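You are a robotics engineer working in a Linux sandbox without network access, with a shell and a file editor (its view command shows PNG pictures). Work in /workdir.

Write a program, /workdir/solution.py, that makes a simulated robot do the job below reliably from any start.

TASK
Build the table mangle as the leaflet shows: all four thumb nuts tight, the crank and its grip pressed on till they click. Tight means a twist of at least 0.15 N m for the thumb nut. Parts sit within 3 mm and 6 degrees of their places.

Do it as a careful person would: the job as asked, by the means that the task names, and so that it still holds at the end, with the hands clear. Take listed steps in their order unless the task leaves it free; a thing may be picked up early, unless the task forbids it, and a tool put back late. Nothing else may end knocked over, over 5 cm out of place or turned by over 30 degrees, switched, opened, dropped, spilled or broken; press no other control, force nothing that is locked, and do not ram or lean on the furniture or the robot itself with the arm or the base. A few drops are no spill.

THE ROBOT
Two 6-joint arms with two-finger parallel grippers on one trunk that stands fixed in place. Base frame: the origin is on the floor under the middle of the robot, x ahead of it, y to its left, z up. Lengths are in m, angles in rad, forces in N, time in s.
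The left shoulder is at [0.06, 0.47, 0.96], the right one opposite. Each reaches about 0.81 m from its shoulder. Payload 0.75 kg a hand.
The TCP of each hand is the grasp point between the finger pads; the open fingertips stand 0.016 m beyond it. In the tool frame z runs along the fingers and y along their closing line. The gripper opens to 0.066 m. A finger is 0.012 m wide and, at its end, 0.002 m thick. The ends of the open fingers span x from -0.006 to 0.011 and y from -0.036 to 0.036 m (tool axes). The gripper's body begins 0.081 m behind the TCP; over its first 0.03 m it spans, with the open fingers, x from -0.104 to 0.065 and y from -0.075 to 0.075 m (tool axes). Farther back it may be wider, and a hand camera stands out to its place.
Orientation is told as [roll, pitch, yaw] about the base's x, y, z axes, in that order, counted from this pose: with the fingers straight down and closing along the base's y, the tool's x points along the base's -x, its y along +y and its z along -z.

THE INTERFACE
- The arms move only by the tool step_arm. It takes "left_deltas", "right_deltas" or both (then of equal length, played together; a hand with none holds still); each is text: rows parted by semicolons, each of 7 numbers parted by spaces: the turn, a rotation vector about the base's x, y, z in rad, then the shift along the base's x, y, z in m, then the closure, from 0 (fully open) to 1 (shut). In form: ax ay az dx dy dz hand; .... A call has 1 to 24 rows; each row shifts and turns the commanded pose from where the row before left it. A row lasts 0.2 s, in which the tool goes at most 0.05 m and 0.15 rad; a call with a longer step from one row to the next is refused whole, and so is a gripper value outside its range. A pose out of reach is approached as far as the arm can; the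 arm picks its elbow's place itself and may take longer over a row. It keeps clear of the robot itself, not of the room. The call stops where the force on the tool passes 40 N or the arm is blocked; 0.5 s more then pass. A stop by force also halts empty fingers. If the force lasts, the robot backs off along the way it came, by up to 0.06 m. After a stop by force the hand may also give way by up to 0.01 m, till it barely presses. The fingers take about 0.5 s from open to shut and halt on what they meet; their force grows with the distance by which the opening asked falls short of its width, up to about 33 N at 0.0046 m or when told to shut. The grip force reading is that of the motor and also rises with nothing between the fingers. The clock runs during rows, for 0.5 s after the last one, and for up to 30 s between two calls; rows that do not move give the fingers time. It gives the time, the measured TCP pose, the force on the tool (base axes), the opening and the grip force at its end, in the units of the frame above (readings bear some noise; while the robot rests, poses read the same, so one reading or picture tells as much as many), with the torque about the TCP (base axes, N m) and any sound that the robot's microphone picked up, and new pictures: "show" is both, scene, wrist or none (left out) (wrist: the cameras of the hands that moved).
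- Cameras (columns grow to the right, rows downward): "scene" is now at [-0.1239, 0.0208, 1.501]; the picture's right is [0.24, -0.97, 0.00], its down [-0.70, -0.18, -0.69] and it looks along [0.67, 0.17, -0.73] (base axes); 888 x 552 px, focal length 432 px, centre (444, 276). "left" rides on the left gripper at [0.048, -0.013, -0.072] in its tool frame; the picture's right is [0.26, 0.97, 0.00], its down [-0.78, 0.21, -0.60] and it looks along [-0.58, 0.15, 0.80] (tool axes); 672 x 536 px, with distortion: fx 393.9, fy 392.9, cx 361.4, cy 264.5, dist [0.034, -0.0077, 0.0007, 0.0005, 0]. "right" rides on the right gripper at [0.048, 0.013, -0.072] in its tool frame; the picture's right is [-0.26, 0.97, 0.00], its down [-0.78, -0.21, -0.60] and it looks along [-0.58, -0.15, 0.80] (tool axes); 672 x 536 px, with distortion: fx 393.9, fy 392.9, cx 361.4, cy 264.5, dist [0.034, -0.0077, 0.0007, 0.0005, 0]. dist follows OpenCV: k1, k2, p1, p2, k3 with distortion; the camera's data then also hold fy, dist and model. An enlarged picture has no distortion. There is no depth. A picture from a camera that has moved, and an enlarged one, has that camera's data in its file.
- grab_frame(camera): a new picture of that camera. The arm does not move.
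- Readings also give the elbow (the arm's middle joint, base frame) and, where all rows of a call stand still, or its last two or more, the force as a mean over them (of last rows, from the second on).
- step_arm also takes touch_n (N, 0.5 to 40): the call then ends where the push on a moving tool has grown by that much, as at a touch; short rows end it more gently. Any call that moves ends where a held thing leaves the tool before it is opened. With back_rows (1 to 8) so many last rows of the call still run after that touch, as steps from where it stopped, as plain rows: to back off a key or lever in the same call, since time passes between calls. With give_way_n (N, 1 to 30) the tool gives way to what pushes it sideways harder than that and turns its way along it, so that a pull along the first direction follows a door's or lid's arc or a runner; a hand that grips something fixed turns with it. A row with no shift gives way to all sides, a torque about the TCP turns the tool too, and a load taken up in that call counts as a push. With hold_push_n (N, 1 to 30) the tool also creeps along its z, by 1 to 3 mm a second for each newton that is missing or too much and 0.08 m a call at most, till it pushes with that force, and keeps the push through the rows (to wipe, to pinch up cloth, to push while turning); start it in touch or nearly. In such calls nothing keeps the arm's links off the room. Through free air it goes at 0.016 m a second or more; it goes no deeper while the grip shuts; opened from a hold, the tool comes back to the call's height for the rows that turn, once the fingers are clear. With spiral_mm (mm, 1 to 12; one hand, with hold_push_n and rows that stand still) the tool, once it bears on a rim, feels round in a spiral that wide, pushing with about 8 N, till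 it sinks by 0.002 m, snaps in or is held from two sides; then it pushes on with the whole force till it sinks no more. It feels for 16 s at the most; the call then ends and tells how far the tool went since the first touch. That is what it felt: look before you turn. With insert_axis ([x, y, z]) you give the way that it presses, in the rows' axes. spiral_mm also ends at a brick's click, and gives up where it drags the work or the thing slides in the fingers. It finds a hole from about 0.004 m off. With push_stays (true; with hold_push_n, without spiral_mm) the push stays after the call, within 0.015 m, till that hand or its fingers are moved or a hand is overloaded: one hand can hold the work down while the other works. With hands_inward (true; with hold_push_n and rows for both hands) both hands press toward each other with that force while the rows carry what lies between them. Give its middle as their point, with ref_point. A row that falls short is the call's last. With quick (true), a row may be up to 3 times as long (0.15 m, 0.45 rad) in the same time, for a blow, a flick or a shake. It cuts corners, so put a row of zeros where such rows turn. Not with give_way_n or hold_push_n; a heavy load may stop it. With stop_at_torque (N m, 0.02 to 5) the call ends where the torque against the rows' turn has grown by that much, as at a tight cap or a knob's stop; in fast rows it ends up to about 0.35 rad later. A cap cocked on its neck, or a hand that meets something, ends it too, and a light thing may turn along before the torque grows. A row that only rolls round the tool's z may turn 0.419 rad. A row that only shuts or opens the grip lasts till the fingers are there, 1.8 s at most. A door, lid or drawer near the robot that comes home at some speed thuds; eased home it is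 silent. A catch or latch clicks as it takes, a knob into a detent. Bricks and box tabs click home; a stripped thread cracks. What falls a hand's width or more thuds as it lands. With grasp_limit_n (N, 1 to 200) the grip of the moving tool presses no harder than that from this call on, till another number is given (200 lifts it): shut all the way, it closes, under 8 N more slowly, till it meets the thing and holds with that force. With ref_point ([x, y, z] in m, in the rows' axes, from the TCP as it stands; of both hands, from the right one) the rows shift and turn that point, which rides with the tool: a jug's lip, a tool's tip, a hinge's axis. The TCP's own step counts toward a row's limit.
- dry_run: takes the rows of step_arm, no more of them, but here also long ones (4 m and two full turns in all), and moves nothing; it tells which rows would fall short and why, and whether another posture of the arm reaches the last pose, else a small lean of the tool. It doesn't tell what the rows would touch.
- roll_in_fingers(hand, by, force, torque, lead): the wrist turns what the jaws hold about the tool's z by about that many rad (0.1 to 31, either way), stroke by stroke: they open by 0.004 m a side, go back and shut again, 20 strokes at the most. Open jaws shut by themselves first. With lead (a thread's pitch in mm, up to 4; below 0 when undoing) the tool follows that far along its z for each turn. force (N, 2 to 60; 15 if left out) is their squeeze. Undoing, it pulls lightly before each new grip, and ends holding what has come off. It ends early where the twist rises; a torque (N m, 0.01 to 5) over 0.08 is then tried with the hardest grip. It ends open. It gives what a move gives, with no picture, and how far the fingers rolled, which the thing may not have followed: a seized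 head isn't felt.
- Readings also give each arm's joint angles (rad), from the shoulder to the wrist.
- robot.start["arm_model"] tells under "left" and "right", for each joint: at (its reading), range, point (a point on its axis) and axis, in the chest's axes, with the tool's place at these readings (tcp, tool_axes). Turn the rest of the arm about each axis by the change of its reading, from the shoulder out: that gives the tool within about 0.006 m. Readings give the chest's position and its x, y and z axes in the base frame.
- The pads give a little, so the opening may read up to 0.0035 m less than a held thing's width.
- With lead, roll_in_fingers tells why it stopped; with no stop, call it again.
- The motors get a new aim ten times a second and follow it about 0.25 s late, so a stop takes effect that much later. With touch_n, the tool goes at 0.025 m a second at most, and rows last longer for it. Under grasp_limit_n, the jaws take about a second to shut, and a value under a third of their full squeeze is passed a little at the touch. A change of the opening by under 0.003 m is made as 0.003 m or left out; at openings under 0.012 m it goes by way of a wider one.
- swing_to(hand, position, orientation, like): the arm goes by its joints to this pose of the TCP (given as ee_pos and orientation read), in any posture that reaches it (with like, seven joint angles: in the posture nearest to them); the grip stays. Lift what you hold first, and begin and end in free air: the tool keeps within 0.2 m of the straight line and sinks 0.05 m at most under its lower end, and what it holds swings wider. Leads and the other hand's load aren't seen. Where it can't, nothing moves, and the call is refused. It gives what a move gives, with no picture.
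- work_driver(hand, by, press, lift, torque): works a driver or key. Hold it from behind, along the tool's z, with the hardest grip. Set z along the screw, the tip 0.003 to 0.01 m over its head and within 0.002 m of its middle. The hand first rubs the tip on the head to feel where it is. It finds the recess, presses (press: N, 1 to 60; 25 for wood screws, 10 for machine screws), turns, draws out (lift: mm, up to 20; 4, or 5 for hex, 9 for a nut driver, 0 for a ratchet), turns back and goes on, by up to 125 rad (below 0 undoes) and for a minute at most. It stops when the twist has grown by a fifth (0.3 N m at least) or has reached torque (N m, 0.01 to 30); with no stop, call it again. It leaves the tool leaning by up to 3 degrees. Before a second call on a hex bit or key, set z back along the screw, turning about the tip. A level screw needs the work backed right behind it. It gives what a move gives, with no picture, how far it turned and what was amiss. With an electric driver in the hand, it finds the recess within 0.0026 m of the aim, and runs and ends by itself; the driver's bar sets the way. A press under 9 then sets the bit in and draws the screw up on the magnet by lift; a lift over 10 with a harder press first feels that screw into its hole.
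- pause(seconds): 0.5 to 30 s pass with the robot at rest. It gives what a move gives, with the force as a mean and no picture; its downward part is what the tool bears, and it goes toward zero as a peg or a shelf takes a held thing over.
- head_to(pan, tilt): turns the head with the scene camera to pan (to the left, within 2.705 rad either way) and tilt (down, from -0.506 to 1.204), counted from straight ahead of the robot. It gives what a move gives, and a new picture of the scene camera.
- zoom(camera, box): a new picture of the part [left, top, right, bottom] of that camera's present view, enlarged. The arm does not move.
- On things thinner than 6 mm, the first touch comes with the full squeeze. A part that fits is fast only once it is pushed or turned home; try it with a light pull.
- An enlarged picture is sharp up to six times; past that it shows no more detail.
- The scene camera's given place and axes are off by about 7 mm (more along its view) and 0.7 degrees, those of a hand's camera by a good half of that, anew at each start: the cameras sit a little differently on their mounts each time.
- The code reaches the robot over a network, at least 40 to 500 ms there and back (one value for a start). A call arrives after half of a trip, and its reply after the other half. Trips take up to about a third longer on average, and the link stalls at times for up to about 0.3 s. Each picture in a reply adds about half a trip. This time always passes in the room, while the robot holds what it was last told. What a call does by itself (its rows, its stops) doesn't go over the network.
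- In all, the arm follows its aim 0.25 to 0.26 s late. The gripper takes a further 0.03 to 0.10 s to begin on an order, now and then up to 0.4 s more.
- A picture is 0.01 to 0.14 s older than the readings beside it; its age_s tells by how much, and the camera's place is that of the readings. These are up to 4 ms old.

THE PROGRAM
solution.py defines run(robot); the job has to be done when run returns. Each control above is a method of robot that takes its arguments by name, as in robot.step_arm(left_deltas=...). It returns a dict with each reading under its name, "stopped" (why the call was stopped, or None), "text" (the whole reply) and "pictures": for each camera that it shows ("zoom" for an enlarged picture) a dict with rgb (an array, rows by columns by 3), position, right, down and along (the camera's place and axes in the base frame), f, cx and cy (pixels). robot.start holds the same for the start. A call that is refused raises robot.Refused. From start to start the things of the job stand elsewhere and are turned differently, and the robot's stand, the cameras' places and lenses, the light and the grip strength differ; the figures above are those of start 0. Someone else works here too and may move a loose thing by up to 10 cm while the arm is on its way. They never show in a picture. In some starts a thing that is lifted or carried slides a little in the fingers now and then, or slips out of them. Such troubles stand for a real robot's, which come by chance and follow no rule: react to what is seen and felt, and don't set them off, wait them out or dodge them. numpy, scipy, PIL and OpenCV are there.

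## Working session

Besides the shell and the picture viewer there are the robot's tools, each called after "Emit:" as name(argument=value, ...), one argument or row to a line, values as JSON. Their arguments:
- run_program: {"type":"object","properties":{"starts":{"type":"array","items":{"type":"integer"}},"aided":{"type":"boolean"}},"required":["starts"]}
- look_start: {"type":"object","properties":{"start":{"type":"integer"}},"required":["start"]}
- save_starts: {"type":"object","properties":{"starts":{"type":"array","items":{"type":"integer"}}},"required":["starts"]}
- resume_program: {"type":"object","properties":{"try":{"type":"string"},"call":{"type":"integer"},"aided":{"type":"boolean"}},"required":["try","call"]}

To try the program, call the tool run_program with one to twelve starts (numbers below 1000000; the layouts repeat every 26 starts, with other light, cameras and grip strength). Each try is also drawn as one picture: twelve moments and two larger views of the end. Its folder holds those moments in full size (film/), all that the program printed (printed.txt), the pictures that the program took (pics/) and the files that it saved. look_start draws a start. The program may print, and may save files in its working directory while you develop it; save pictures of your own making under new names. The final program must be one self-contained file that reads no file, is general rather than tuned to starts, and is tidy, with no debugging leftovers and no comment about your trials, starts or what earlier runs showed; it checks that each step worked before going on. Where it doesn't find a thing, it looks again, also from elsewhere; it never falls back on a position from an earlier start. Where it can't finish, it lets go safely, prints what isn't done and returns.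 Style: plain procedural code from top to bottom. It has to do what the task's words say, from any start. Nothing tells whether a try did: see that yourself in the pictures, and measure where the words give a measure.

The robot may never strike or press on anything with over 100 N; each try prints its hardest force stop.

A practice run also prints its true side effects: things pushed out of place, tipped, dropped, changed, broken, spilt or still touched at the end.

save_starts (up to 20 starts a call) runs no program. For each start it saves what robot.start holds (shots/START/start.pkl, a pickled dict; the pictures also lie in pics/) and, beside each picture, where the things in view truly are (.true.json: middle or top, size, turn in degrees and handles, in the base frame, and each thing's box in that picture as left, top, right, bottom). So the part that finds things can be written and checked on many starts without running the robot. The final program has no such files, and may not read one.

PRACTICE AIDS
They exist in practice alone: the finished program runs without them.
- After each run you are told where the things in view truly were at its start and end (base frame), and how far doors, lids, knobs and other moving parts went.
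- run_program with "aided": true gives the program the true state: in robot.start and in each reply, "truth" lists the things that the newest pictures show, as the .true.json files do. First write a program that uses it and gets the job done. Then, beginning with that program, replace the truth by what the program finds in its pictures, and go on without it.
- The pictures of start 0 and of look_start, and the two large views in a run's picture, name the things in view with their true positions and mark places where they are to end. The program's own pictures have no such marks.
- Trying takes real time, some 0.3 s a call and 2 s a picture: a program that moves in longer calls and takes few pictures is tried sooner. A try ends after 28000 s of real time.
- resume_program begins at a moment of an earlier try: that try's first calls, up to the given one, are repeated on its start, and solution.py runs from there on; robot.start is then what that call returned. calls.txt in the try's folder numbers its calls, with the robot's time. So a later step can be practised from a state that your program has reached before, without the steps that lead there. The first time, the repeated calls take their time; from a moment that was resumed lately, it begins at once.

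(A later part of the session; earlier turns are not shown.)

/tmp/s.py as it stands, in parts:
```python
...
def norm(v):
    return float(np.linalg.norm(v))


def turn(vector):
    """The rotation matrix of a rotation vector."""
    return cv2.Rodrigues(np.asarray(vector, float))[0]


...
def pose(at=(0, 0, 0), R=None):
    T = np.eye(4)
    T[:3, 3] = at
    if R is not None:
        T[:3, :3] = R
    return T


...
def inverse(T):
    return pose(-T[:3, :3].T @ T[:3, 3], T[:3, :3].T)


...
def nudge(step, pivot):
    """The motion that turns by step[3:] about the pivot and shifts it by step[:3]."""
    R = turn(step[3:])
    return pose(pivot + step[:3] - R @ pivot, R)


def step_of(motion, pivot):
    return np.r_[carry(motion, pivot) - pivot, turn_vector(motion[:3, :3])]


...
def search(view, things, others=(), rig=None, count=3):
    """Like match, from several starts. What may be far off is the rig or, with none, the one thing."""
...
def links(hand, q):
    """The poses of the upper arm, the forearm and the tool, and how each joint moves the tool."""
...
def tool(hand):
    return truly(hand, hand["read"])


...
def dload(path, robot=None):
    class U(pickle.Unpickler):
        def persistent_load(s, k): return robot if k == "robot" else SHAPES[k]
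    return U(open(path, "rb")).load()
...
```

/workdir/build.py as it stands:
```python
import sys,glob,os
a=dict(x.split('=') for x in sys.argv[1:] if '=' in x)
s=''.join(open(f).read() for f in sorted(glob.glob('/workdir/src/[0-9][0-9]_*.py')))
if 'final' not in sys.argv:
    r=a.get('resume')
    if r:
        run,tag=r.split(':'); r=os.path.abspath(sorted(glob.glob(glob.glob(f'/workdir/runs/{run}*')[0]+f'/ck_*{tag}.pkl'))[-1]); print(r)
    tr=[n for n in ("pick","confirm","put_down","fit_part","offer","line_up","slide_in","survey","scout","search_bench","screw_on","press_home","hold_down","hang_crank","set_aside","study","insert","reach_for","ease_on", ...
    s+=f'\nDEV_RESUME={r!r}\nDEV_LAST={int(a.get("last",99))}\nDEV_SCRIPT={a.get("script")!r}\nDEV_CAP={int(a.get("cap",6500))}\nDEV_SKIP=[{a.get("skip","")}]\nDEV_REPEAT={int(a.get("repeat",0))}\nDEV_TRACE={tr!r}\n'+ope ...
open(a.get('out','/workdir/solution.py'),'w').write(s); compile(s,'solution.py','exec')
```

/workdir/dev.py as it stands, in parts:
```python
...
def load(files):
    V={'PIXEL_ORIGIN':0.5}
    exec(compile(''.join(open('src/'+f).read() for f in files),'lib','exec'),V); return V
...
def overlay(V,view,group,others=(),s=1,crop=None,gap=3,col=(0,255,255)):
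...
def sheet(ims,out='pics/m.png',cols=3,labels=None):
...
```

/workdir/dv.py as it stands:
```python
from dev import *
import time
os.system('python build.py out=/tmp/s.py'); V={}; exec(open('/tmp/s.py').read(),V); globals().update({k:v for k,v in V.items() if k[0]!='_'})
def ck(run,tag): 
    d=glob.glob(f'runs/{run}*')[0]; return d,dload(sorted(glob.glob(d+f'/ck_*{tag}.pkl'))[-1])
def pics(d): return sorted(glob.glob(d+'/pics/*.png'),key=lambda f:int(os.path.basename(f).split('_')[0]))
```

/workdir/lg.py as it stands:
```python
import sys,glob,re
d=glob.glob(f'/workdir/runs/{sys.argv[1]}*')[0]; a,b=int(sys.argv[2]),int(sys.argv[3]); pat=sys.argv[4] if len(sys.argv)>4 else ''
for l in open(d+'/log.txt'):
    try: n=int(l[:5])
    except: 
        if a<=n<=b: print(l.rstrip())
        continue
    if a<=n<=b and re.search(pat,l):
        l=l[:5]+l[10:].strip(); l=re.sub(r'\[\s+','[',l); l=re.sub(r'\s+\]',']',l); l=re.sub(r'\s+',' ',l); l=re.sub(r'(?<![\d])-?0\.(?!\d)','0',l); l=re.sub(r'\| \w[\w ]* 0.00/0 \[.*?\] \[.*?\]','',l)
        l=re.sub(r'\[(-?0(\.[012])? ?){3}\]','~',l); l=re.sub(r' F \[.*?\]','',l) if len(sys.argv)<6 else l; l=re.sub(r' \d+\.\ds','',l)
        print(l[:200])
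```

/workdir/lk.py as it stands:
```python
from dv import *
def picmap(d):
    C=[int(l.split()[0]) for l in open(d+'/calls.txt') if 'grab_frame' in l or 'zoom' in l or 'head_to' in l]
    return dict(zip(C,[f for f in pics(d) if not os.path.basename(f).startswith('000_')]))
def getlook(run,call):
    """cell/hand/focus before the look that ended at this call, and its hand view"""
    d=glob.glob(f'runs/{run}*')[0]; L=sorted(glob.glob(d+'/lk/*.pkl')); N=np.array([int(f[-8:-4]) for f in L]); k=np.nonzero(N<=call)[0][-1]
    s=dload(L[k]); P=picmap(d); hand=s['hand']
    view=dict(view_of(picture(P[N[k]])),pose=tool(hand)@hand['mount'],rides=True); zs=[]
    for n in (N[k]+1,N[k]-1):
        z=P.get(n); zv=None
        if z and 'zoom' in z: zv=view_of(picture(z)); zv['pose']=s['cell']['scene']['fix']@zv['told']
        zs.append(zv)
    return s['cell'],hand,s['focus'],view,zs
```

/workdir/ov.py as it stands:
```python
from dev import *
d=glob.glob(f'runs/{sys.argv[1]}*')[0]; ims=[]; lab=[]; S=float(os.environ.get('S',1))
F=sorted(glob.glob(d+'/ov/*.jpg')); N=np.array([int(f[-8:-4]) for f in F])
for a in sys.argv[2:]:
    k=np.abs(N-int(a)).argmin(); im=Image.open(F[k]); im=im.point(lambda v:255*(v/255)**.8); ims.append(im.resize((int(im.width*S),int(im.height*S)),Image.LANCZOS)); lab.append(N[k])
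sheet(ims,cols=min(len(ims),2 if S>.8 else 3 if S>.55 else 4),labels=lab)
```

```bash
cd /workdir && S=.62 python ov.py 040_start322 1325 1341 1379 1406 1419 2364 2380 2440 2485; python lg.py 040_start322 1309 1326 "" | cut -c1-160 | tail -22
```

```text
1311 move r 7 by [-108. -43.8 -55.5] miss [-0.1 1.6 0]
1311 CONFIRM
1312 look r [-6.9 0.4 -8.7] [-1.2 -0.3 -2.6] | grip 0.79/126 [-2.2 0.9 -0.1] ~
1312 confirm = True
1313 fingers 36.0 -> 35.9 0.0
1314 move r 4 by [12.6 4.6 -13.4] miss [-1.4 0.5 -0.3]
1315 look r [1.5 -0.9 -0.1] [0 -0.1 -0.4] | grip 0.74/144 ~ ~
1316 move r 3 by [0 3.4 -15.4] miss [0.7 -1. -0.2]
1317 look r [1.3 -0.6 -0.1] [-0.2 0 -0.4] | grip 0.76/166 ~ ~
1319 settle [-1.5 1.7 0.3 0.1 0 0.2] -> 0.4 in 2
1319 reach_for = True
1320 fingers 0.0 -> 18.2 32.9
1321 move r 8 by [0 0 45.] miss [-2. -1.4 1.5]
1322 look r [-2.2 1.1 0.1] [0.7 0 0.4] | held 0.43/131 [-0.8 0.8 0.4] [-0.9 -0.9 -0.7]
1322 pick = True
1322 plan grip [-146.7 -232.1 57.5] [1.1 1.2 5.6] right cost 0.6 n1 w22 z@pick [0 2. -10.] z@stop [7. 2. -7.] goal
1322 FIT_PART
1322 INSERT
1323 move r 13 by [135.6 49.6 -32.7] miss [-0.4 0.4 -1.9]
1325 look r [-7.7 23.3 -6.6] [0.7 0.9 2.1] | held 0.49/135 ~ [0.3 0 0] | crank 0.40/125 ~ [-0.1 0.3 0]
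1325 PUSH_ON
1326 move r 3 by [10.3 -10.8 8.7] miss [1.2 1.1 1.]
```

View /workdir/pics/m.png

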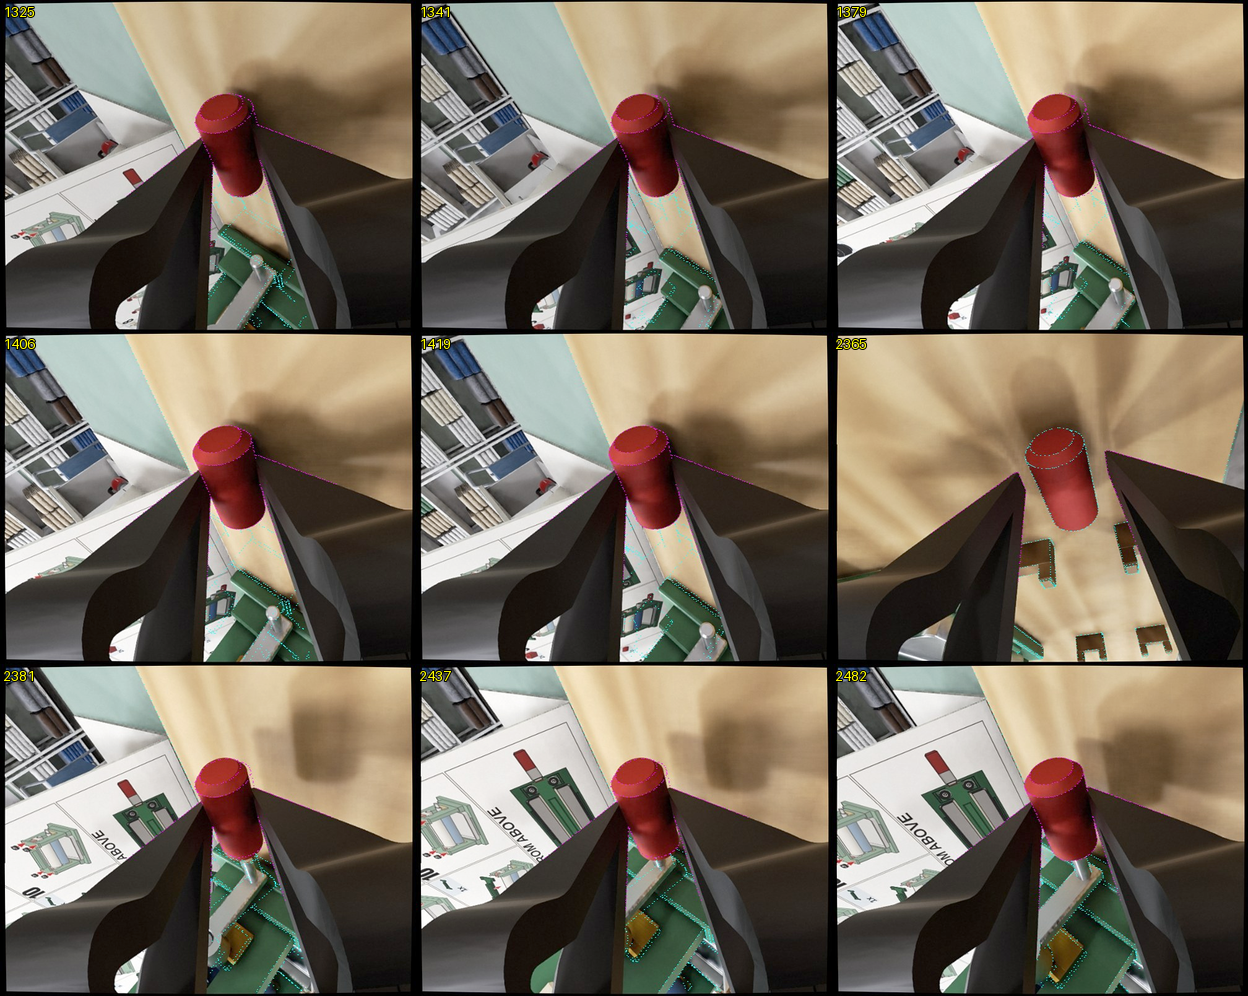

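```bash
cd /workdir && sed -n '/^def match/,$p' src/30_vision.py | cut -c1-190; grep -n "mount" runs/040_start322/log.txt | head -8 | cut -c1-160
```

```text
def match(views, things, others=(), rig=None, reaches=(10, 4), steps=None, gap=5.0):
    """Moves things till their edges lie on those in the pictures, each as far as its "cov" allows.

    The rig, a hand or the head, may move as well and takes along the views and things that ride on
    it. steps[0] is the rig's step about its pivot and steps[1:] are those of the things about their
    middles. Each thing gets a score, the share of its edge points that found an edge.
    """
    rig = rig or {"pivot": np.zeros(3)}
    steps = np.zeros((len(things) + 1, 6)) if steps is None else steps.copy()
    pivots = [rig["pivot"]] + [middle_of(thing) for thing in things]
    free = [k for k, item in enumerate([rig] + things) if "cov" in item]
    weight = block_diag(*[np.linalg.inv(([rig] + things)[k]["cov"]) for k in free])
    riding = np.array([thing.get("rides", False) for thing in things], int)
    seen, hits, owners = 0 * weight, np.zeros(0), np.zeros(0, int)
    for reach in tuple(reaches) + (None,):
        lift = nudge(steps[0], pivots[0])
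        here = [ridden(dict(thing, pose=nudge(step, pivot) @ thing["pose"]), lift) for thing, step, pivot in zip(things, steps[1:], pivots[1:])]
        shifted = [ridden(view, lift) for view in views]
        if reach is None:
            break
        data = []
        for view in shifted:
            screens = [ridden(thing, lift) for thing in list(others) + view.get("screens", [])]
            points, normals, _, owner = visible_edges(view, here, screens, gap if reach < 8 else 1.5 * gap)
            if len(points):
                slopes = np.zeros((len(points), len(steps), 6))
                slopes[:, 0] = edge_slopes(view, points, normals, pivots[0] + steps[0, :3]) * (riding[owner] - view.get("rides", 0))[:, None]
                slopes[np.arange(len(points)), owner + 1] = edge_slopes(view, points, normals, np.array([middle_of(t) for t in here])[owner])
                data.append((slopes[:, free].reshape(len(points), -1), owner, *edge_candidates(view, project(view, points)[0], normals, reach)))
        if not data:
            continue
        slopes, owners, offsets, strengths = (np.concatenate(part) for part in zip(*data))
        step = np.zeros(len(weight))
        for width in np.geomspace(reach / 2, max(0.7, reach / 7), 7):
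            share = strengths * np.exp(-0.5 * ((offsets - (slopes @ step)[:, None]) / width) ** 2)
            total = share.sum(1) + 1e-9
            trust = total / (total + 0.2) * np.minimum(total, 1) / (2 * width) ** 2
            seen = slopes.T @ (slopes * trust[:, None])
            step = np.linalg.solve(seen + weight, slopes.T @ (trust * (share * offsets).sum(1) / total) - weight @ steps[free].ravel())
        steps[free] += step.reshape(-1, 6)
        hits = (strengths * np.exp(-0.5 * (offsets - (slopes @ step)[:, None]) ** 2)).max(axis=1)
    covs = np.linalg.inv(seen + weight)
    covs = {k: covs[6 * n:6 * n + 6, 6 * n:6 * n + 6] for n, k in enumerate(free)}
    counts = np.bincount(owners, minlength=len(things))
    scores = np.bincount(owners, hits, len(things)) / np.maximum(counts, 1)
    return {"steps": steps, "things": here, "views": shifted, "covs": covs, "scores": scores, "counts": counts, "lift": lift,
            "score": hits.sum() / (len(hits) + 5), "strain": float(steps[free].ravel() @ weight @ steps[free].ravel())}


def merit(fit):
    return fit["score"] - 0.002 * fit["strain"]


def ridden(item, lift):
    return dict(item, pose=lift @ item["pose"]) if item.get("rides") else item


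def edge_fields(image, blur=1.0):
    """How strongly each pixel lies on an edge, as the cosine and sine of twice the edge's angle."""
    gx, gy = cv2.Sobel(image, -1, 1, 0) / 8, cv2.Sobel(image, -1, 0, 1) / 8
    xx, xy, yy = (gx * gx).sum(2), (gx * gy).sum(2), (gy * gy).sum(2)
    power = np.sqrt(xx + yy) + 1e-6
    return [cv2.GaussianBlur(a / power / (power + 6), (0, 0), blur) for a in (xx - yy, 2 * xy)]


def fields_of(view, scale):
    if ("fields", scale) not in view["smooth"]:
        view["smooth"]["fields", scale] = edge_fields(smoothed(view, 0.7 if scale == 1 else 0.6 * scale)[::scale, ::scale])
    return view["smooth"]["fields", scale]


def best_shifts(view, group, others, reach, count):
    """The shifts in the picture, of up to reach pixels, at which the group's edges meet most edges."""
    scale = max(1, int(round(reach / 20)))
    points, normals, _, _ = visible_edges(view, group, others, 3.0 * scale)
    if len(points) < 8:
        return []
    half = int(reach / scale) + 1
    fields = [np.pad(field, (half, half + 1)) for field in fields_of(view, scale)]
    total = np.zeros((2 * half + 1,) * 2, np.float32)
    for (u, v), (nx, ny) in zip(np.round(project(view, points)[0] / scale).astype(int), normals):
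        window = np.s_[v:v + 2 * half + 1, u:u + 2 * half + 1]
        total += (nx * nx - ny * ny) * fields[0][window] + 2 * nx * ny * fields[1][window]
    rows, columns = np.nonzero(total == cv2.dilate(total, np.ones((5, 5), np.uint8)))
    order = np.argsort(-total[rows, columns])[:count]
    return [(total[rows[k], columns[k]] / len(points), (np.array([columns[k], rows[k]]) - half) * scale) for k in order]


def search(view, things, others=(), rig=None, count=3):
    """Like match, from several starts. What may be far off is the rig or, with none, the one thing."""
    points = visible_edges(view, things, others, 8.0)[0]
    if len(points) < 4:
        return match([view], things, others, rig, (4,))
    cov, pivot, row, sign = (rig["cov"], rig["pivot"], 0, -1) if rig else (things[0]["cov"], middle_of(things[0]), 1, 1)
    slopes = np.stack([sign * edge_slopes(view, points, np.tile(axis, (len(points), 1)), pivot) for axis in np.eye(2)], axis=1)
    common = slopes.mean(0)
    gain = cov @ common.T @ np.linalg.inv(common @ cov @ common.T + np.eye(2))
    reach = min(3 * np.sqrt(np.linalg.eigvalsh(common @ cov @ common.T)[-1]), 160)
    rest = np.linalg.cholesky(cov - gain @ common @ cov + 1e-12 * np.eye(6))
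    _, sizes, modes = np.linalg.svd(slopes.reshape(-1, 6) @ rest / np.sqrt(len(points)), full_matrices=False)
    starts = []
    for share in (0, -1, 1, -2, 2)[:1 if sizes[0] < 3 else 3 if sizes[0] < 6 else 5] if reach > 6 else ():
        steps = np.zeros((len(things) + 1, 6))
        steps[row] = share * rest @ modes[0]
        bent = match([view], things, others, rig, (), steps)
        for value, shift in best_shifts(bent["views"][0], bent["things"], [ridden(t, bent["lift"]) for t in others], reach, count):
            start = steps.copy()
            start[row] += gain @ shift
            starts.append((value, start))
    starts.sort(key=lambda start: -start[0])
    starts = [start for value, start in starts[:count] if value > 0.75 * starts[0][0]] or [None]
    reaches = (int(np.clip(2.5 * sizes[0], 8, 30)), 8, 4)[int(sizes[0] < 4):]
    return max((match([view], things, others, rig, reaches, start) for start in starts), key=merit)


def wood_of(view, things):
    """Where the picture shows the board's wood, where it ought to, and where that can be told: on the table and on the green things."""
    board, table = (silhouette(view, [thing for thing in things if thing["name"] == name]) for name in ("board", "table"))
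    green = [thing for thing in things if thing["name"] in ("base", "frame", "top bar") and not thing.get("rides")]
    rest = [thing for thing in without(things, *green) if thing["name"] not in ("board", "table")]
    zone = table * view["valid"] > cv2.dilate(silhouette(view, rest), np.ones((5, 5), np.uint8))
    due, tones = board > silhouette(view, green), smoothed(view, 0.7)
    if min((zone & due).sum(), (zone & ~due).sum()) < 500:
        return due, due, zone & False
    red = tones[..., 0] - tones[..., 1]
    return red > 0.6 * np.median(red[zone & due]) + 0.4 * np.median(red[zone & ~due]), due, zone


def sampled(image, pixels):
    column, row = np.moveaxis(np.clip(np.round(pixels), 0, np.array(image.shape[1::-1]) - 1).astype(int), -1, 0)
    return image[row, column]


def scatter(view, things, others, rig=None, count=4):
    """Matches from the best of many random steps within the "cov" of the rig or, with none, of the one thing. The wood's border guides a rig too."""
    cov, pivot, row, sign = (rig["cov"], rig["pivot"], 0, -1) if rig else (things[0]["cov"], middle_of(things[0]), 1, 1)
    rng, root = np.random.default_rng(0), np.linalg.cholesky(cov + 1e-12 * np.eye(6))
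    points, normals = visible_edges(view, things, others, 9.0)[:2]
    points, normals = points[::1 + len(points) // 300], normals[::1 + len(points) // 300]
    (nx, ny), (shown, due, zone) = normals.T, wood_of(view, things + others)
    to_wood = 8.0 * zone.any() * sum(side * sampled(due, project(view, points)[0] + 2 * side * normals) for side in BOTH)
    weights = np.column_stack([nx * nx - ny * ny, 2 * nx * ny, ny * to_wood, nx * to_wood]).ravel()
    steps = rng.standard_normal((1, 2400, 6)) * rng.choice([0.4, 0.8, 1.3], (1, 2400, 1)) @ root.T
    for scale, keep in ((4, 24), (2, 1)):
        fields = np.dstack([*fields_of(view, scale), *np.gradient(cv2.GaussianBlur(shown.astype(np.float32), (0, 0), 0.8 * scale)[::scale, ::scale])])
        swung = np.cross(steps[..., None, 3:], points - pivot)
        pixels = project(view, points + sign * (steps[..., None, :3] + swung) + np.cross(steps[..., None, 3:], swung) / 2)[0]
        values = sampled(fields, pixels / scale).reshape(*steps.shape[:2], -1) @ weights
        order = np.argsort(-values, axis=1)[:, :keep]
        best, values = np.take_along_axis(steps, order[..., None], 1).reshape(-1, 6), np.take_along_axis(values, order, 1).ravel()
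        steps = best[:, None] + 0.12 * rng.standard_normal((len(best), 60, 6)) @ root.T
    starts, lever = [np.zeros(6)], np.repeat([1, 0.1 if rig else things[0]["shape"]["radius"]], 3)
    for step in best[np.argsort(-values)]:
        if len(starts) <= count and all(norm((step - start) * lever) > 2 * MM for start in starts):
            starts.append(step)
    return [match([view], things, others, rig, (7, 4) if rig else (10, 6, 4), np.outer(np.eye(len(things) + 1)[row], start)) for start in starts]


def silhouette(view, things):
    """The pixels that the things cover. Edges that pass behind the camera are cut off before it."""
    mask, near = np.zeros(view["valid"].shape, np.uint8), 0.01
    for thing in things:
        for body in thing["shape"]["solids"] if in_view(view, thing) else ():
            corners, ends = carry(thing["pose"], body["corners"]), carry(thing["pose"], body["edges"][:, :2])
            depth = project(view, ends)[1] - near
            cut = depth[:, 0] * depth[:, 1] < 0
            (a, b), (p, q) = ends[cut].transpose(1, 0, 2), depth[cut].T
            points = np.vstack([corners[project(view, corners)[1] > near], a + (b - a) * (p / (p - q))[:, None]])
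            if len(points):
                cv2.fillConvexPoly(mask, cv2.convexHull(np.round(project(view, points)[0] * 8).astype(np.int32)), 1, shift=3)
    return mask
25:   9   46   mount 0.87 [-2.6 -5.6 -2.1] [-0.  -0.2 -0. ]
40:  18   69   mount 0.89 [ 2.9 -1.9  1.8] [0.1 0.1 0.1]
```

```bash
cd /workdir && cat > w80.py <<'E'
from lk import *
import sys
run,call=sys.argv[1],int(sys.argv[2])
cell,hand,focus,view,zs=getlook(run,call)
g=V
held=hand['held']
screens=g['screens_of'](cell,hand)+[dict(b,margin=.0006) for b in g['bodies'](hand,T=g['tool'](hand))[:2]]
things=[t for t in cell['things'] if t is held or g['among'](t,focus) or g['in_view'](view,t)]
print([t['name'] for t in things], 'mount score',hand['mount score'])
marks=g['fixed'](g['without'](things,held)); scr=screens+g['fixed']([held])
rig=g['rig_of'](hand); print('sig',np.sqrt(rig['cov'].diagonal())*[1e3,1e3,1e3,57,57,57])
def show(n,f): print(n,'%.2f'%f['score'],f['counts'].sum(),'merit %.2f chk %.2f'%(g['merit'](f),g['checked_merit'](f,scr)),np.round(f['steps'][0]*[1e3,1e3,1e3,57,57,57],1))
f0=g['search'](view,marks,scr,rig); show('plain',f0)
R=g['scatter'](view,marks,scr,dict(rig,cov=rig['cov']+4*g['WANDER']),6)
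for f in R: show('rival',f)
for k in (2,4): show('wide%d'%k,g['search'](view,marks,scr,g['widened'](rig,k),count=6))
ims=[overlay(V,view,marks+[held],screens),overlay(V,f0['views'][0],marks,scr)]
if zs[0]: ims.append(overlay(V,zs[0],[held]+[t for t in things if t['name']=='crank']+g['bodies'](hand,T=g['tool'](hand))[:2],[],s=672))
sheet(ims,cols=2)
E
python w80.py 040_start322 1325; rm -rf ov lk log.txt
```

```text
['board', 'holders', 'base', 'top roller', 'frame', 'frame', 'top bar', 'drip pan', 'drive roller', 'grip', 'lower bearing', 'lower bearing', 'crank'] mount score 0.8680245154472171
sig [3.1 2.9 3.  0.8 0.7 0.7]
plain 0.23 370 merit 0.22 chk -0.40 [ 8.1 -1.5 -0.7 -0.3 -0.5 -0.9]
rival 0.18 380 merit 0.18 chk -0.29 [-0.5  1.9 -1.6  0.2  0.3 -0.6]
rival 0.29 400 merit 0.28 chk -0.26 [-10.2  -1.4  -3.    1.3   2.2   1.8]
rival 0.26 365 merit 0.25 chk -0.38 [-12.5  -5.9  -6.8   0.2  -0.4   1.4]
rival 0.23 372 merit 0.23 chk -0.32 [-5.9 -3.2 -6.2 -0.   1.5  0.5]
rival 0.26 378 merit 0.25 chk -0.40 [-11.9  -1.8  -6.7   0.1  -0.2   1.3]
rival 0.26 388 merit 0.23 chk -4.55 [-21.7   0.5  -5.9   0.3  -1.9   1.9]
rival 0.26 300 merit 0.25 chk -0.19 [  1.2  -3.2 -15.2  -1.4  -1.9  -0.3]
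wide2 0.23 324 merit 0.23 chk -0.07 [ 8.2  5.5  7.6  0.6 -0.4 -0.9]
wide4 0.34 385 merit 0.33 chk -5.17 [-12.8  14.4  -2.9   0.1   1.6   1.1]
```

View /workdir/pics/m.png

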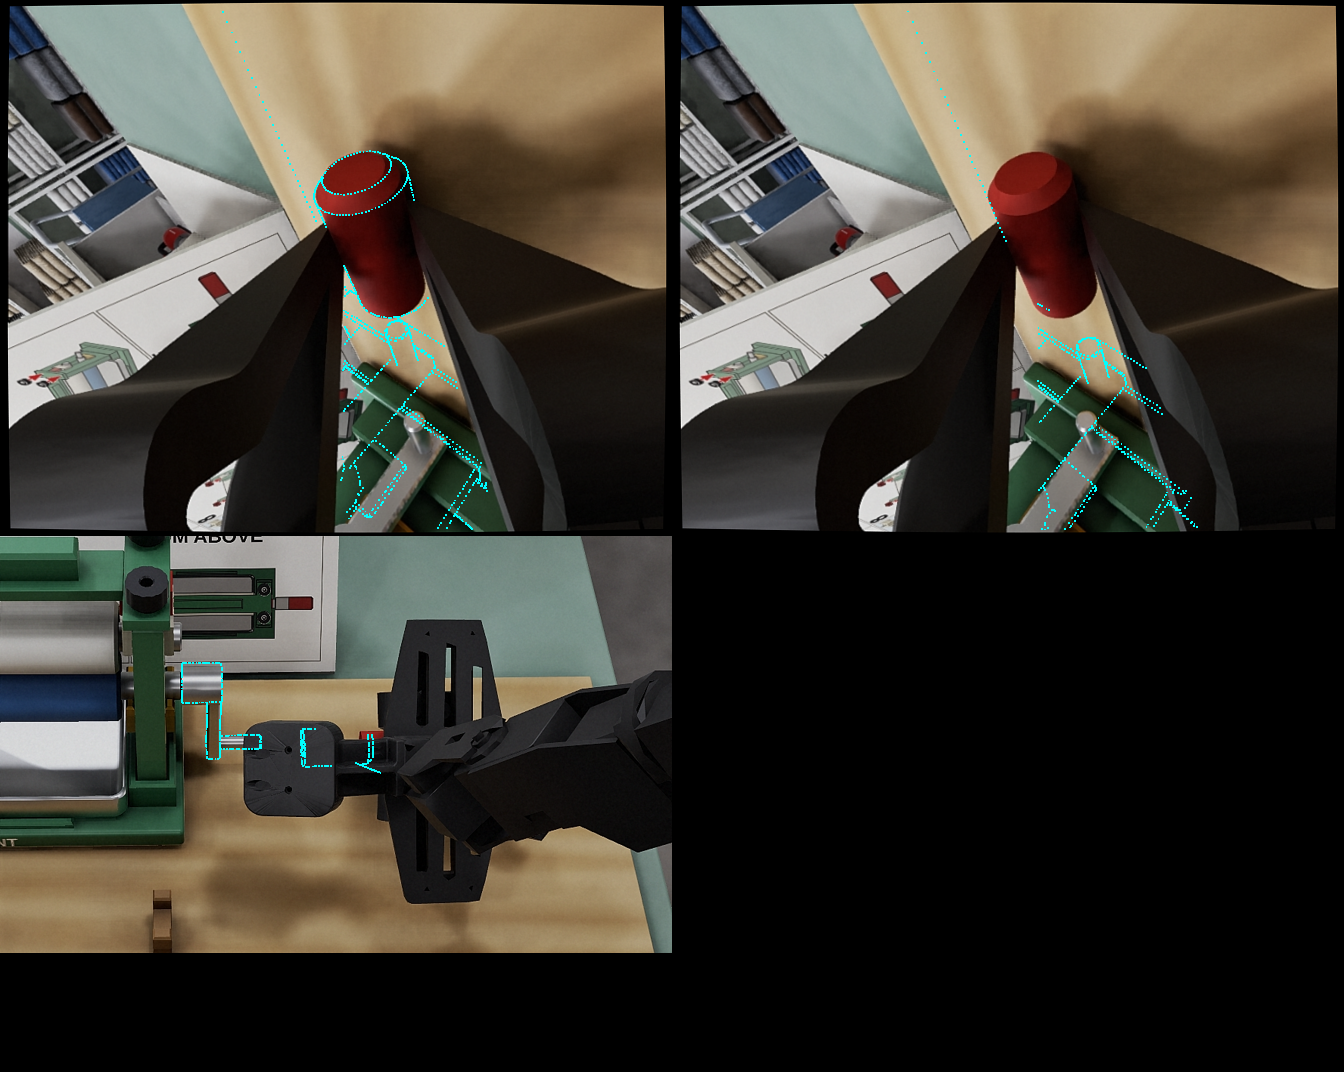

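```bash
cd /workdir && python lg.py 040_start322 1270 1322 "look|move|swing" | cut -c1-150 | tail -32; S=.62 python ov.py 040_start322 1307 1312 1315 1317 1322 1325; python - <<'E'
from lk import *
for c in (1290,1308,1312,1315,1317,1322,1325,1402,1935,2364,2374,2485):
    cell,hand,focus,view,zs=getlook('040_start322',c)
    e=hand['error'].reshape(3,6)*[1e3,1e3,1e3,57,57,57]
    print(c,hand['side'],np.round(hand['q'],2),*np.round(e,1))
E
rm -rf ov lk log.txt
```

```text
1273 look r [1.4 -0.9 1.3] [0.1 0.3 0.1] | held 0.68/274 [0.4 -0.1 -0.5] [0.2 0.6 -0.3] | drive rol 0.72/161 [0.5 0.1 0.1] ~
1276 move r 3 by [-2.6 -6.1 10.] miss [-0.8 0.4 0.6]
1277 move r 3 by [-7. -16.7 27.6] miss [-0.3 0.5 1.3]
1278 move r 5 by [1.2 -86.6 -9.7] miss [0 -1. 1.5]
1280 look r [6.4 4.8 8.3] [0.4 -2.1 -1.7]
1281 swing -0.6 -> 0.9 0.67 hub [0.9 -114. 76.5] base ~ ~
1284 move r 28 by [12.6 48. -51.2] miss [2.3 1.4 -0.8]
1285 move r 2 by [7.4 -2. 7.9] miss [-1.1 -0.5 -1.]
1287 look r [34.6 -18.3 9.9] [-1.9 0 -2.9] | crank 0.69/272 ~ ~
1288 move r 9 by [-33.6 36.8 -8.8] miss [-0.8 1.4 0.1]
1290 look r [5.9 0.4 0.6] [-0.7 0.4 -0.5] | crank 0.61/346 ~ ~
1293 look r [0.8 -0.1 0.2] ~ | crank 0.60/340 ~ ~
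1296 look r [0.4 -0.1 -0.1] ~ | crank 0.60/345 ~ ~
1298 move r 2 by [0.3 4.4 0.2] miss [0.6 -2.2 -1.7] C
1304 move r 6 by [0 -30. -0.1] miss [-0.9 -0.1 -1.1]
1306 move r 27 by [-6.6 -57.8 44.5] miss [2. -1.1 2.9]
1308 look r [-0.9 8.5 8.1] [1.3 -1.8 -1.5]
1309 swing 0.8 -> 2.9 0.54 hub [0.7 -112.3 76.7] base ~ ~
1311 move r 7 by [-108. -43.8 -55.5] miss [-0.1 1.6 0]
1312 look r [-6.9 0.4 -8.7] [-1.2 -0.3 -2.6] | grip 0.79/126 [-2.2 0.9 -0.1] ~
1314 move r 4 by [12.6 4.6 -13.4] miss [-1.4 0.5 -0.3]
1315 look r [1.5 -0.9 -0.1] [0 -0.1 -0.4] | grip 0.74/144 ~ ~
1316 move r 3 by [0 3.4 -15.4] miss [0.7 -1. -0.2]
1317 look r [1.3 -0.6 -0.1] [-0.2 0 -0.4] | grip 0.76/166 ~ ~
1321 move r 8 by [0 0 45.] miss [-2. -1.4 1.5]
1322 look r [-2.2 1.1 0.1] [0.7 0 0.4] | held 0.43/131 [-0.8 0.8 0.4] [-0.9 -0.9 -0.7]
1290 right [0.6 0.9 1.6 1.6 1.  0.7] [ 1.8  4.2 -2.5  6.9  4.6 -6.7] [-0.1 -0.2 -4.6 -0.8 -0.7 -2.7] [ 39.4 -17.   15.4  -1.2  -1.3  -4.3]
1308 right [ 0.6  0.6  1.5  0.6  1.1 -1.4] [ 2.   4.1 -2.5  6.9  4.6 -6.7] [-0.2 -0.1 -4.6 -0.8 -0.7 -2.6] [20.2 -7.3  7.  -0.9 -0.4 -2.1]
1312 right [ 0.9  0.4  1.9  0.   0.7 -0.9] [ 1.9  4.2 -2.2  6.9  4.6 -6.8] [-0.5 -0.1 -4.6 -0.7 -0.7 -2.7] [10.8  0.4  8.2  0.3 -1.2 -1.9]
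1315 right [ 0.9  0.5  1.9  0.   0.7 -0.9] [ 1.7  4.1 -2.4  6.9  4.6 -6.8] [-0.6 -0.1 -4.5 -0.7 -0.7 -2.7] [ 3.8  0.7 -0.3 -0.7 -1.6 -4.1]
1317 right [ 0.9  0.5  1.9  0.   0.7 -0.9] [ 1.9  4.1 -2.4  6.9  4.6 -6.9] [-0.5 -0.1 -4.6 -0.7 -0.7 -2.7] [ 4.9 -0.1 -0.4 -0.7 -1.6 -4.3]
1322 right [ 0.9  0.4  1.9  0.   0.8 -0.9] [ 2.1  4.  -2.5  6.9  4.5 -6.9] [-0.5 -0.1 -4.6 -0.7 -0.7 -2.7] [ 5.4 -0.5 -0.5 -0.8 -1.5 -4.2]
1325 right [ 0.9  0.7  1.8 -1.8  0.5  0.7] [ 1.8  4.1 -2.4  7.   4.6 -6.9] [-0.6 -0.1 -4.6 -0.7 -0.7 -2.7] [ 1.4  0.2 -0.2 -0.1 -0.6 -1.6]
1402 right [ 0.9  0.7  1.8 -1.8  0.6  0.8] [ 1.2  4.5 -2.7  7.   4.7 -6.6] [-0.7 -0.2 -4.9 -0.8 -0.7 -2.4] [-2.7 17.3 -2.3  0.2  1.3  0.1]
1935 right [ 1.   0.6  1.6 -0.1  0.9 -0.6] [ 0.3  5.1 -3.5  7.1  4.7 -6.6] [-0.8 -0.  -6.  -0.7 -0.7 -2.3] [-0.6 -4.4 -4.5 -1.   1.1 -1.1]
2364 right [ 1.1  0.6  1.6 -0.1  0.8 -0.6] [ 0.4  5.3 -3.5  7.1  5.  -7.3] [-0.8  0.1 -6.4 -0.4 -0.5 -2.5] [ 2.2 -3.2 -0.8 -0.6  0.3 -2.2]
2374 right [ 0.9  0.7  1.8 -1.8  0.5  0.8] [ 0.5  5.3 -3.5  7.   5.  -7.3] [-0.7  0.1 -6.5 -0.4 -0.5 -2.5] [ 0.9 -1.3 -0.  -0.3  0.1 -0.9]
2485 right [ 1.   0.7  1.7 -1.7  0.6  0.6] [ 1.3  4.8 -3.7  7.1  5.  -7.4] [-0.5  0.4 -6.4 -0.4 -0.4 -2.5] [ 14.6 -31.4 -13.4  -1.5   1.8  -2.1]
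```

```bash
cd /workdir && cat > w81.py <<'E'
from lk import *
import re
D={}
for d in sorted(glob.glob('runs/03[589]_*')+glob.glob('runs/040_*')):
    logs=[]
    for l in open(d+'/log.txt'):
        m=re.search(r'^\s*(\d+)\s+\d+\s+look (\w+) (?:\S+s \[(.*?)\] \[(.*?)\]|LOST)',l)
        if m: logs.append(m)
    L=sorted(glob.glob(d+'/lk/*.pkl')); rows={'left':[],'right':[]}
    if len(L)!=len(logs): print(d,len(L),len(logs)); continue
    for f,m in zip(L,logs):
        if m.group(3) is None: continue
        s=dload(f); h=s['hand']; T=tool(h)
        st=np.r_[np.array(m.group(3).split(),float)*1e-3,np.array(m.group(4).split(),float)*np.pi/180]
        rows[h['side']].append(dict(call=int(m.group(1)),q=h['q'],T=nudge(st,T[:3,3])@T,st=st,hand={'sign':h['sign'],'shoulder':h['shoulder']},held=h['held'] and h['held']['name']))
    D[d[5:]]=rows
pickle.dump(D,open('looks.pkl','wb'))
E
time python w81.py; rm -rf ov lk log.txt
cat > w82.py <<'E'
from dv import *
from scipy.optimize import least_squares
D=pickle.load(open('looks.pkl','rb')); U=np.array([1e3]*3+[57.3]*3)
def model(x,r,joint):
    read=links(r['hand'],r['q']+x[12:18]*joint)[2]; R=read[:3,:3]
    return pose(read[:3,3]+x[:3]+R@x[6:9],turn(x[3:6])@R@turn(x[9:12]))
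for run,rows in D.items():
  for side,R in rows.items():
    keep=[r for r,n in zip(R,R[1:]+[None]) if n is None or norm(n['q']-r['q'])>0.25]
    if run=='040_start322' and side=='right': keep=[r for r in keep if not 1320<r['call']<2400]
    if len(keep)<8: continue
    out=''
    for joint in (0,1):
        def res(x): return np.r_[np.concatenate([step_of(r['T']@inverse(model(x,r,joint)),r['T'][:3,3])*U/[2,2,2,.5,.5,.5] for r in keep]),x[:12]*np.tile(U,2)/[8,8,8,2,2,2,2.5,2.5,2.5,2.7,2.7,2.7],x[12:]*57.3/4]
        f=least_squares(res,np.zeros(18),loss='soft_l1',x_scale=.01,max_nfev=12); e=f.fun[:-18].reshape(-1,6)*[2,2,2,.5,.5,.5]
        p=np.linalg.norm(e[:,:3],axis=1); a=np.linalg.norm(e[:,3:],axis=1)
        out+=' | %.1f/%.1f mm %.1f/%.1f deg'%(np.median(p),p.max(),np.median(a),a.max())
    print(run[4:],side[0],len(keep),out,np.round(f.x[12:]*57.3,1),np.round(f.x[:12]*np.tile(U,2)).astype(int))
E
time python w82.py; rm -rf ov lk log.txt
```

```text
start263 l 51  | 4.2/10.9 mm 1.4/4.6 deg | 1.1/4.1 mm 0.3/1.2 deg [-0.5 -0.4 -0.1  1.2 -2.8  1.2] [-15  -4   5   0   0   0   0   0  -1   0   0  -1]
start263 r 22  | 2.2/5.7 mm 0.4/1.0 deg | 0.7/2.6 mm 0.2/0.6 deg [-0.3 -0.4  0.4  1.1 -0.4 -0.1] [-5 -5  7  0  0  0  0  0 -1  0  0  0]
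start266 l 41  | 2.2/5.4 mm 0.7/1.7 deg | 1.2/4.3 mm 0.3/1.0 deg [-0.4 -0.1  0.2  1.   1.1 -1. ] [  3 -10  -1   0   1   1   0   0   1   0   0   0]
start274 l 56  | 5.1/28.8 mm 1.3/3.1 deg | 1.1/29.1 mm 0.3/5.7 deg [-1.  -0.2  0.2  3.1  1.8 -1.5] [  8 -11  10   0   0   0   0   0   0   0   0   1]
start274 r 25  | 4.3/8.1 mm 0.8/1.9 deg | 0.9/2.4 mm 0.3/1.2 deg [ 0.5  0.2 -0.1 -1.8  1.  -0.6] [  3 -12  10   0   0   0   0   0   0   0   0   0]
start283 l 50  | 5.8/17.1 mm 1.7/5.0 deg | 3.4/8.5 mm 0.6/1.7 deg [ 1.3  0.6  0.1 -3.5  2.2  0.8] [-12   8  11   1   0  -1   0   0   0   0   0   0]
start283 r 17  | 5.2/12.4 mm 1.2/2.7 deg | 3.8/10.6 mm 0.6/2.3 deg [-0.   0.2  0.2 -1.1 -1.8  1.8] [-30  17  11   0   0   0   0  -1   1   0   0   1]
start286 l 33  | 5.5/12.7 mm 0.8/2.3 deg | 0.6/1.5 mm 0.2/0.4 deg [ 0.7  0.1 -0.2 -2.4 -1.  -0.3] [-9 -7  1  0  0  0  0  0  0  0  0  0]
start286 r 26  | 3.8/6.2 mm 0.7/1.0 deg | 0.6/1.1 mm 0.1/0.3 deg [-0.5 -0.  -0.2  1.7  0.9 -1.8] [-2 -7  1  0  0  0  0  0  0  0  0 -1]
start289 l 32  | 3.8/8.1 mm 1.4/4.5 deg | 1.0/2.2 mm 0.2/0.8 deg [-0.4 -0.5  0.4  1.2 -3.2  1.1] [  4   0 -12   0   0   0   0   0   0   0   0   0]
start289 r 13  | 2.5/4.4 mm 0.4/0.9 deg | 0.5/1.3 mm 0.1/0.4 deg [-0.4  0.   0.   1.3 -0.4  0. ] [13 -2 -9  0  0  0  0  0  0  0  0  0]
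start292 l 46  | 2.7/7.2 mm 0.6/2.1 deg | 0.8/2.4 mm 0.2/1.0 deg [-0.2 -0.3  0.   0.9  1.5 -0.4] [  8 -12  -2   0   0   0   0   0   0   0   0   0]
start292 r 18  | 2.3/3.6 mm 0.4/0.8 deg | 0.6/4.1 mm 0.2/0.3 deg [ 0.4  0.5 -1.2 -1.1 -0.8  0.3] [ -4 -13  -3   0   0   0   0   0   0   0   0   0]
start300 l 34  | 4.0/15.7 mm 1.4/2.9 deg | 0.9/3.2 mm 0.3/0.6 deg [-0.8 -0.1  0.6  2.7  1.4 -0.9] [ 23  -1 -10  -1   0   0   0   0   2   0   0   1]
start300 r 23  | 3.5/7.4 mm 0.5/1.3 deg | 0.9/1.9 mm 0.2/0.7 deg [ 0.4  0.4 -0.2 -1.6  0.8 -0.5] [ 17  -3 -10   0   0   0   0   0   0   0   0   0]
start320 l 43  | 1.7/5.7 mm 0.9/2.0 deg | 0.9/2.3 mm 0.2/0.6 deg [-0.6 -0.6  0.5  2.1 -0.5  0.5] [-1  0  2  0  0  0  0  0  0  0  0  0]
start320 r 17  | 2.5/5.2 mm 0.9/2.3 deg | 0.8/2.9 mm 0.2/0.7 deg [ 0.4 -0.2 -0.  -1.1 -1.3 -1.6] [-5 -2  1  0  0  0  0  0  0  0  0 -1]
start327 l 52  | 1.7/6.1 mm 0.6/2.1 deg | 1.0/3.1 mm 0.3/0.7 deg [-0.4 -0.1  0.3  1.3 -1.1 -2.1] [ 2  1 -2  0  0  0  0  0  0  0  0  1]
start327 r 12  | 4.5/9.4 mm 0.8/1.9 deg | 0.9/5.3 mm 0.3/1.4 deg [ 1.   0.3 -0.4 -2.8 -0.8 -2.8] [ 2  0 -5  0  0  0  0  0 -1  0  0 -1]
start332 l 38  | 2.3/7.7 mm 0.8/2.3 deg | 0.9/7.2 mm 0.2/0.8 deg [ 0.6 -0.3  0.6 -2.1  0.4  1.2] [ 9 -6  3  0  0  0  0  0  1  0  0 -1]
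start332 r 31  | 3.3/5.8 mm 0.6/1.8 deg | 1.3/5.0 mm 0.2/0.9 deg [ 0.4  0.3 -0.  -1.   0.9 -1.8] [ 9 -5  3  0  0  0  0  0  0  0  0 -1]
start336 l 41  | 5.3/14.1 mm 1.2/3.4 deg | 0.9/2.4 mm 0.2/0.8 deg [ 0.9  0.3 -0.4 -3.3  0.8  0.5] [ 1  3 -4  0  0  0  0  0  0  0  0  0]
start336 r 19  | 5.3/8.4 mm 0.6/1.2 deg | 1.2/2.0 mm 0.2/0.6 deg [-0.7  0.1 -0.5  2.4 -0.3  0.8] [-4  3 -4  0  0  0  0  0  1  0  0  0]
start317 l 44  | 2.3/10.5 mm 1.3/2.9 deg | 0.6/1.6 mm 0.2/0.5 deg [-0.9 -0.3  0.6  3.3 -0.7 -0.7] [ 2 -5 10  0  0  0  0  0  0  0  0  0]
start317 r 19  | 2.8/6.0 mm 0.3/0.7 deg | 0.7/2.1 mm 0.2/0.5 deg [-0.4 -0.4 -0.4  1.4  0.1  1.7] [ -1 -10   6   0   1   0   0   0  -1   0   0   1]
start322 l 39  | 1.6/4.3 mm 0.5/1.1 deg | 0.6/1.6 mm 0.2/0.4 deg [-0.4 -0.2  0.   1.4  0.4 -1.9] [ 9  6 -6  0  0  0  0  0  0  0  0  1]
start322 r 24  | 20.5/40.3 mm 2.6/6.3 deg | 1.6/20.8 mm 0.3/3.9 deg [-2.8 -0.9  0.4  9.7 -2.1 -1.3] [ 3 -4 -6  0  0  0  0  0 -1  0  0 -1]
start323 l 38  | 1.4/4.0 mm 0.7/1.8 deg | 0.7/3.3 mm 0.2/0.8 deg [ 0.6 -0.2  0.1 -1.9  0.9  0.7] [-1  1 15  0  0  0  0  0  0  0  0  0]
start323 r 22  | 2.7/5.7 mm 0.9/3.1 deg | 0.7/3.3 mm 0.2/1.1 deg [-0.1 -0.1 -0.   0.4 -1.7 -1.4] [-11   1  16   0   0   0   0   0  -1   0   0  -1]
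start333 l 50  | 2.8/7.1 mm 0.9/2.3 deg | 1.1/3.2 mm 0.2/1.9 deg [ 0.5  0.2  0.1 -1.1  1.7 -1.6] [ 1 -3 11  0  0  0  0  0  0  0  0  1]
start333 r 24  | 5.6/9.1 mm 0.7/1.3 deg | 1.1/3.2 mm 0.2/0.8 deg [-0.7 -0.6  0.6  2.6 -0.7 -0.6] [-5 -6  7  0  0  0  0  1 -2  0  0  0]
real	0m4.822s
user	0m2.486s
sys	0m0.600s

real	0m43.816s
user	0m43.898s
sys	0m0.063s
```

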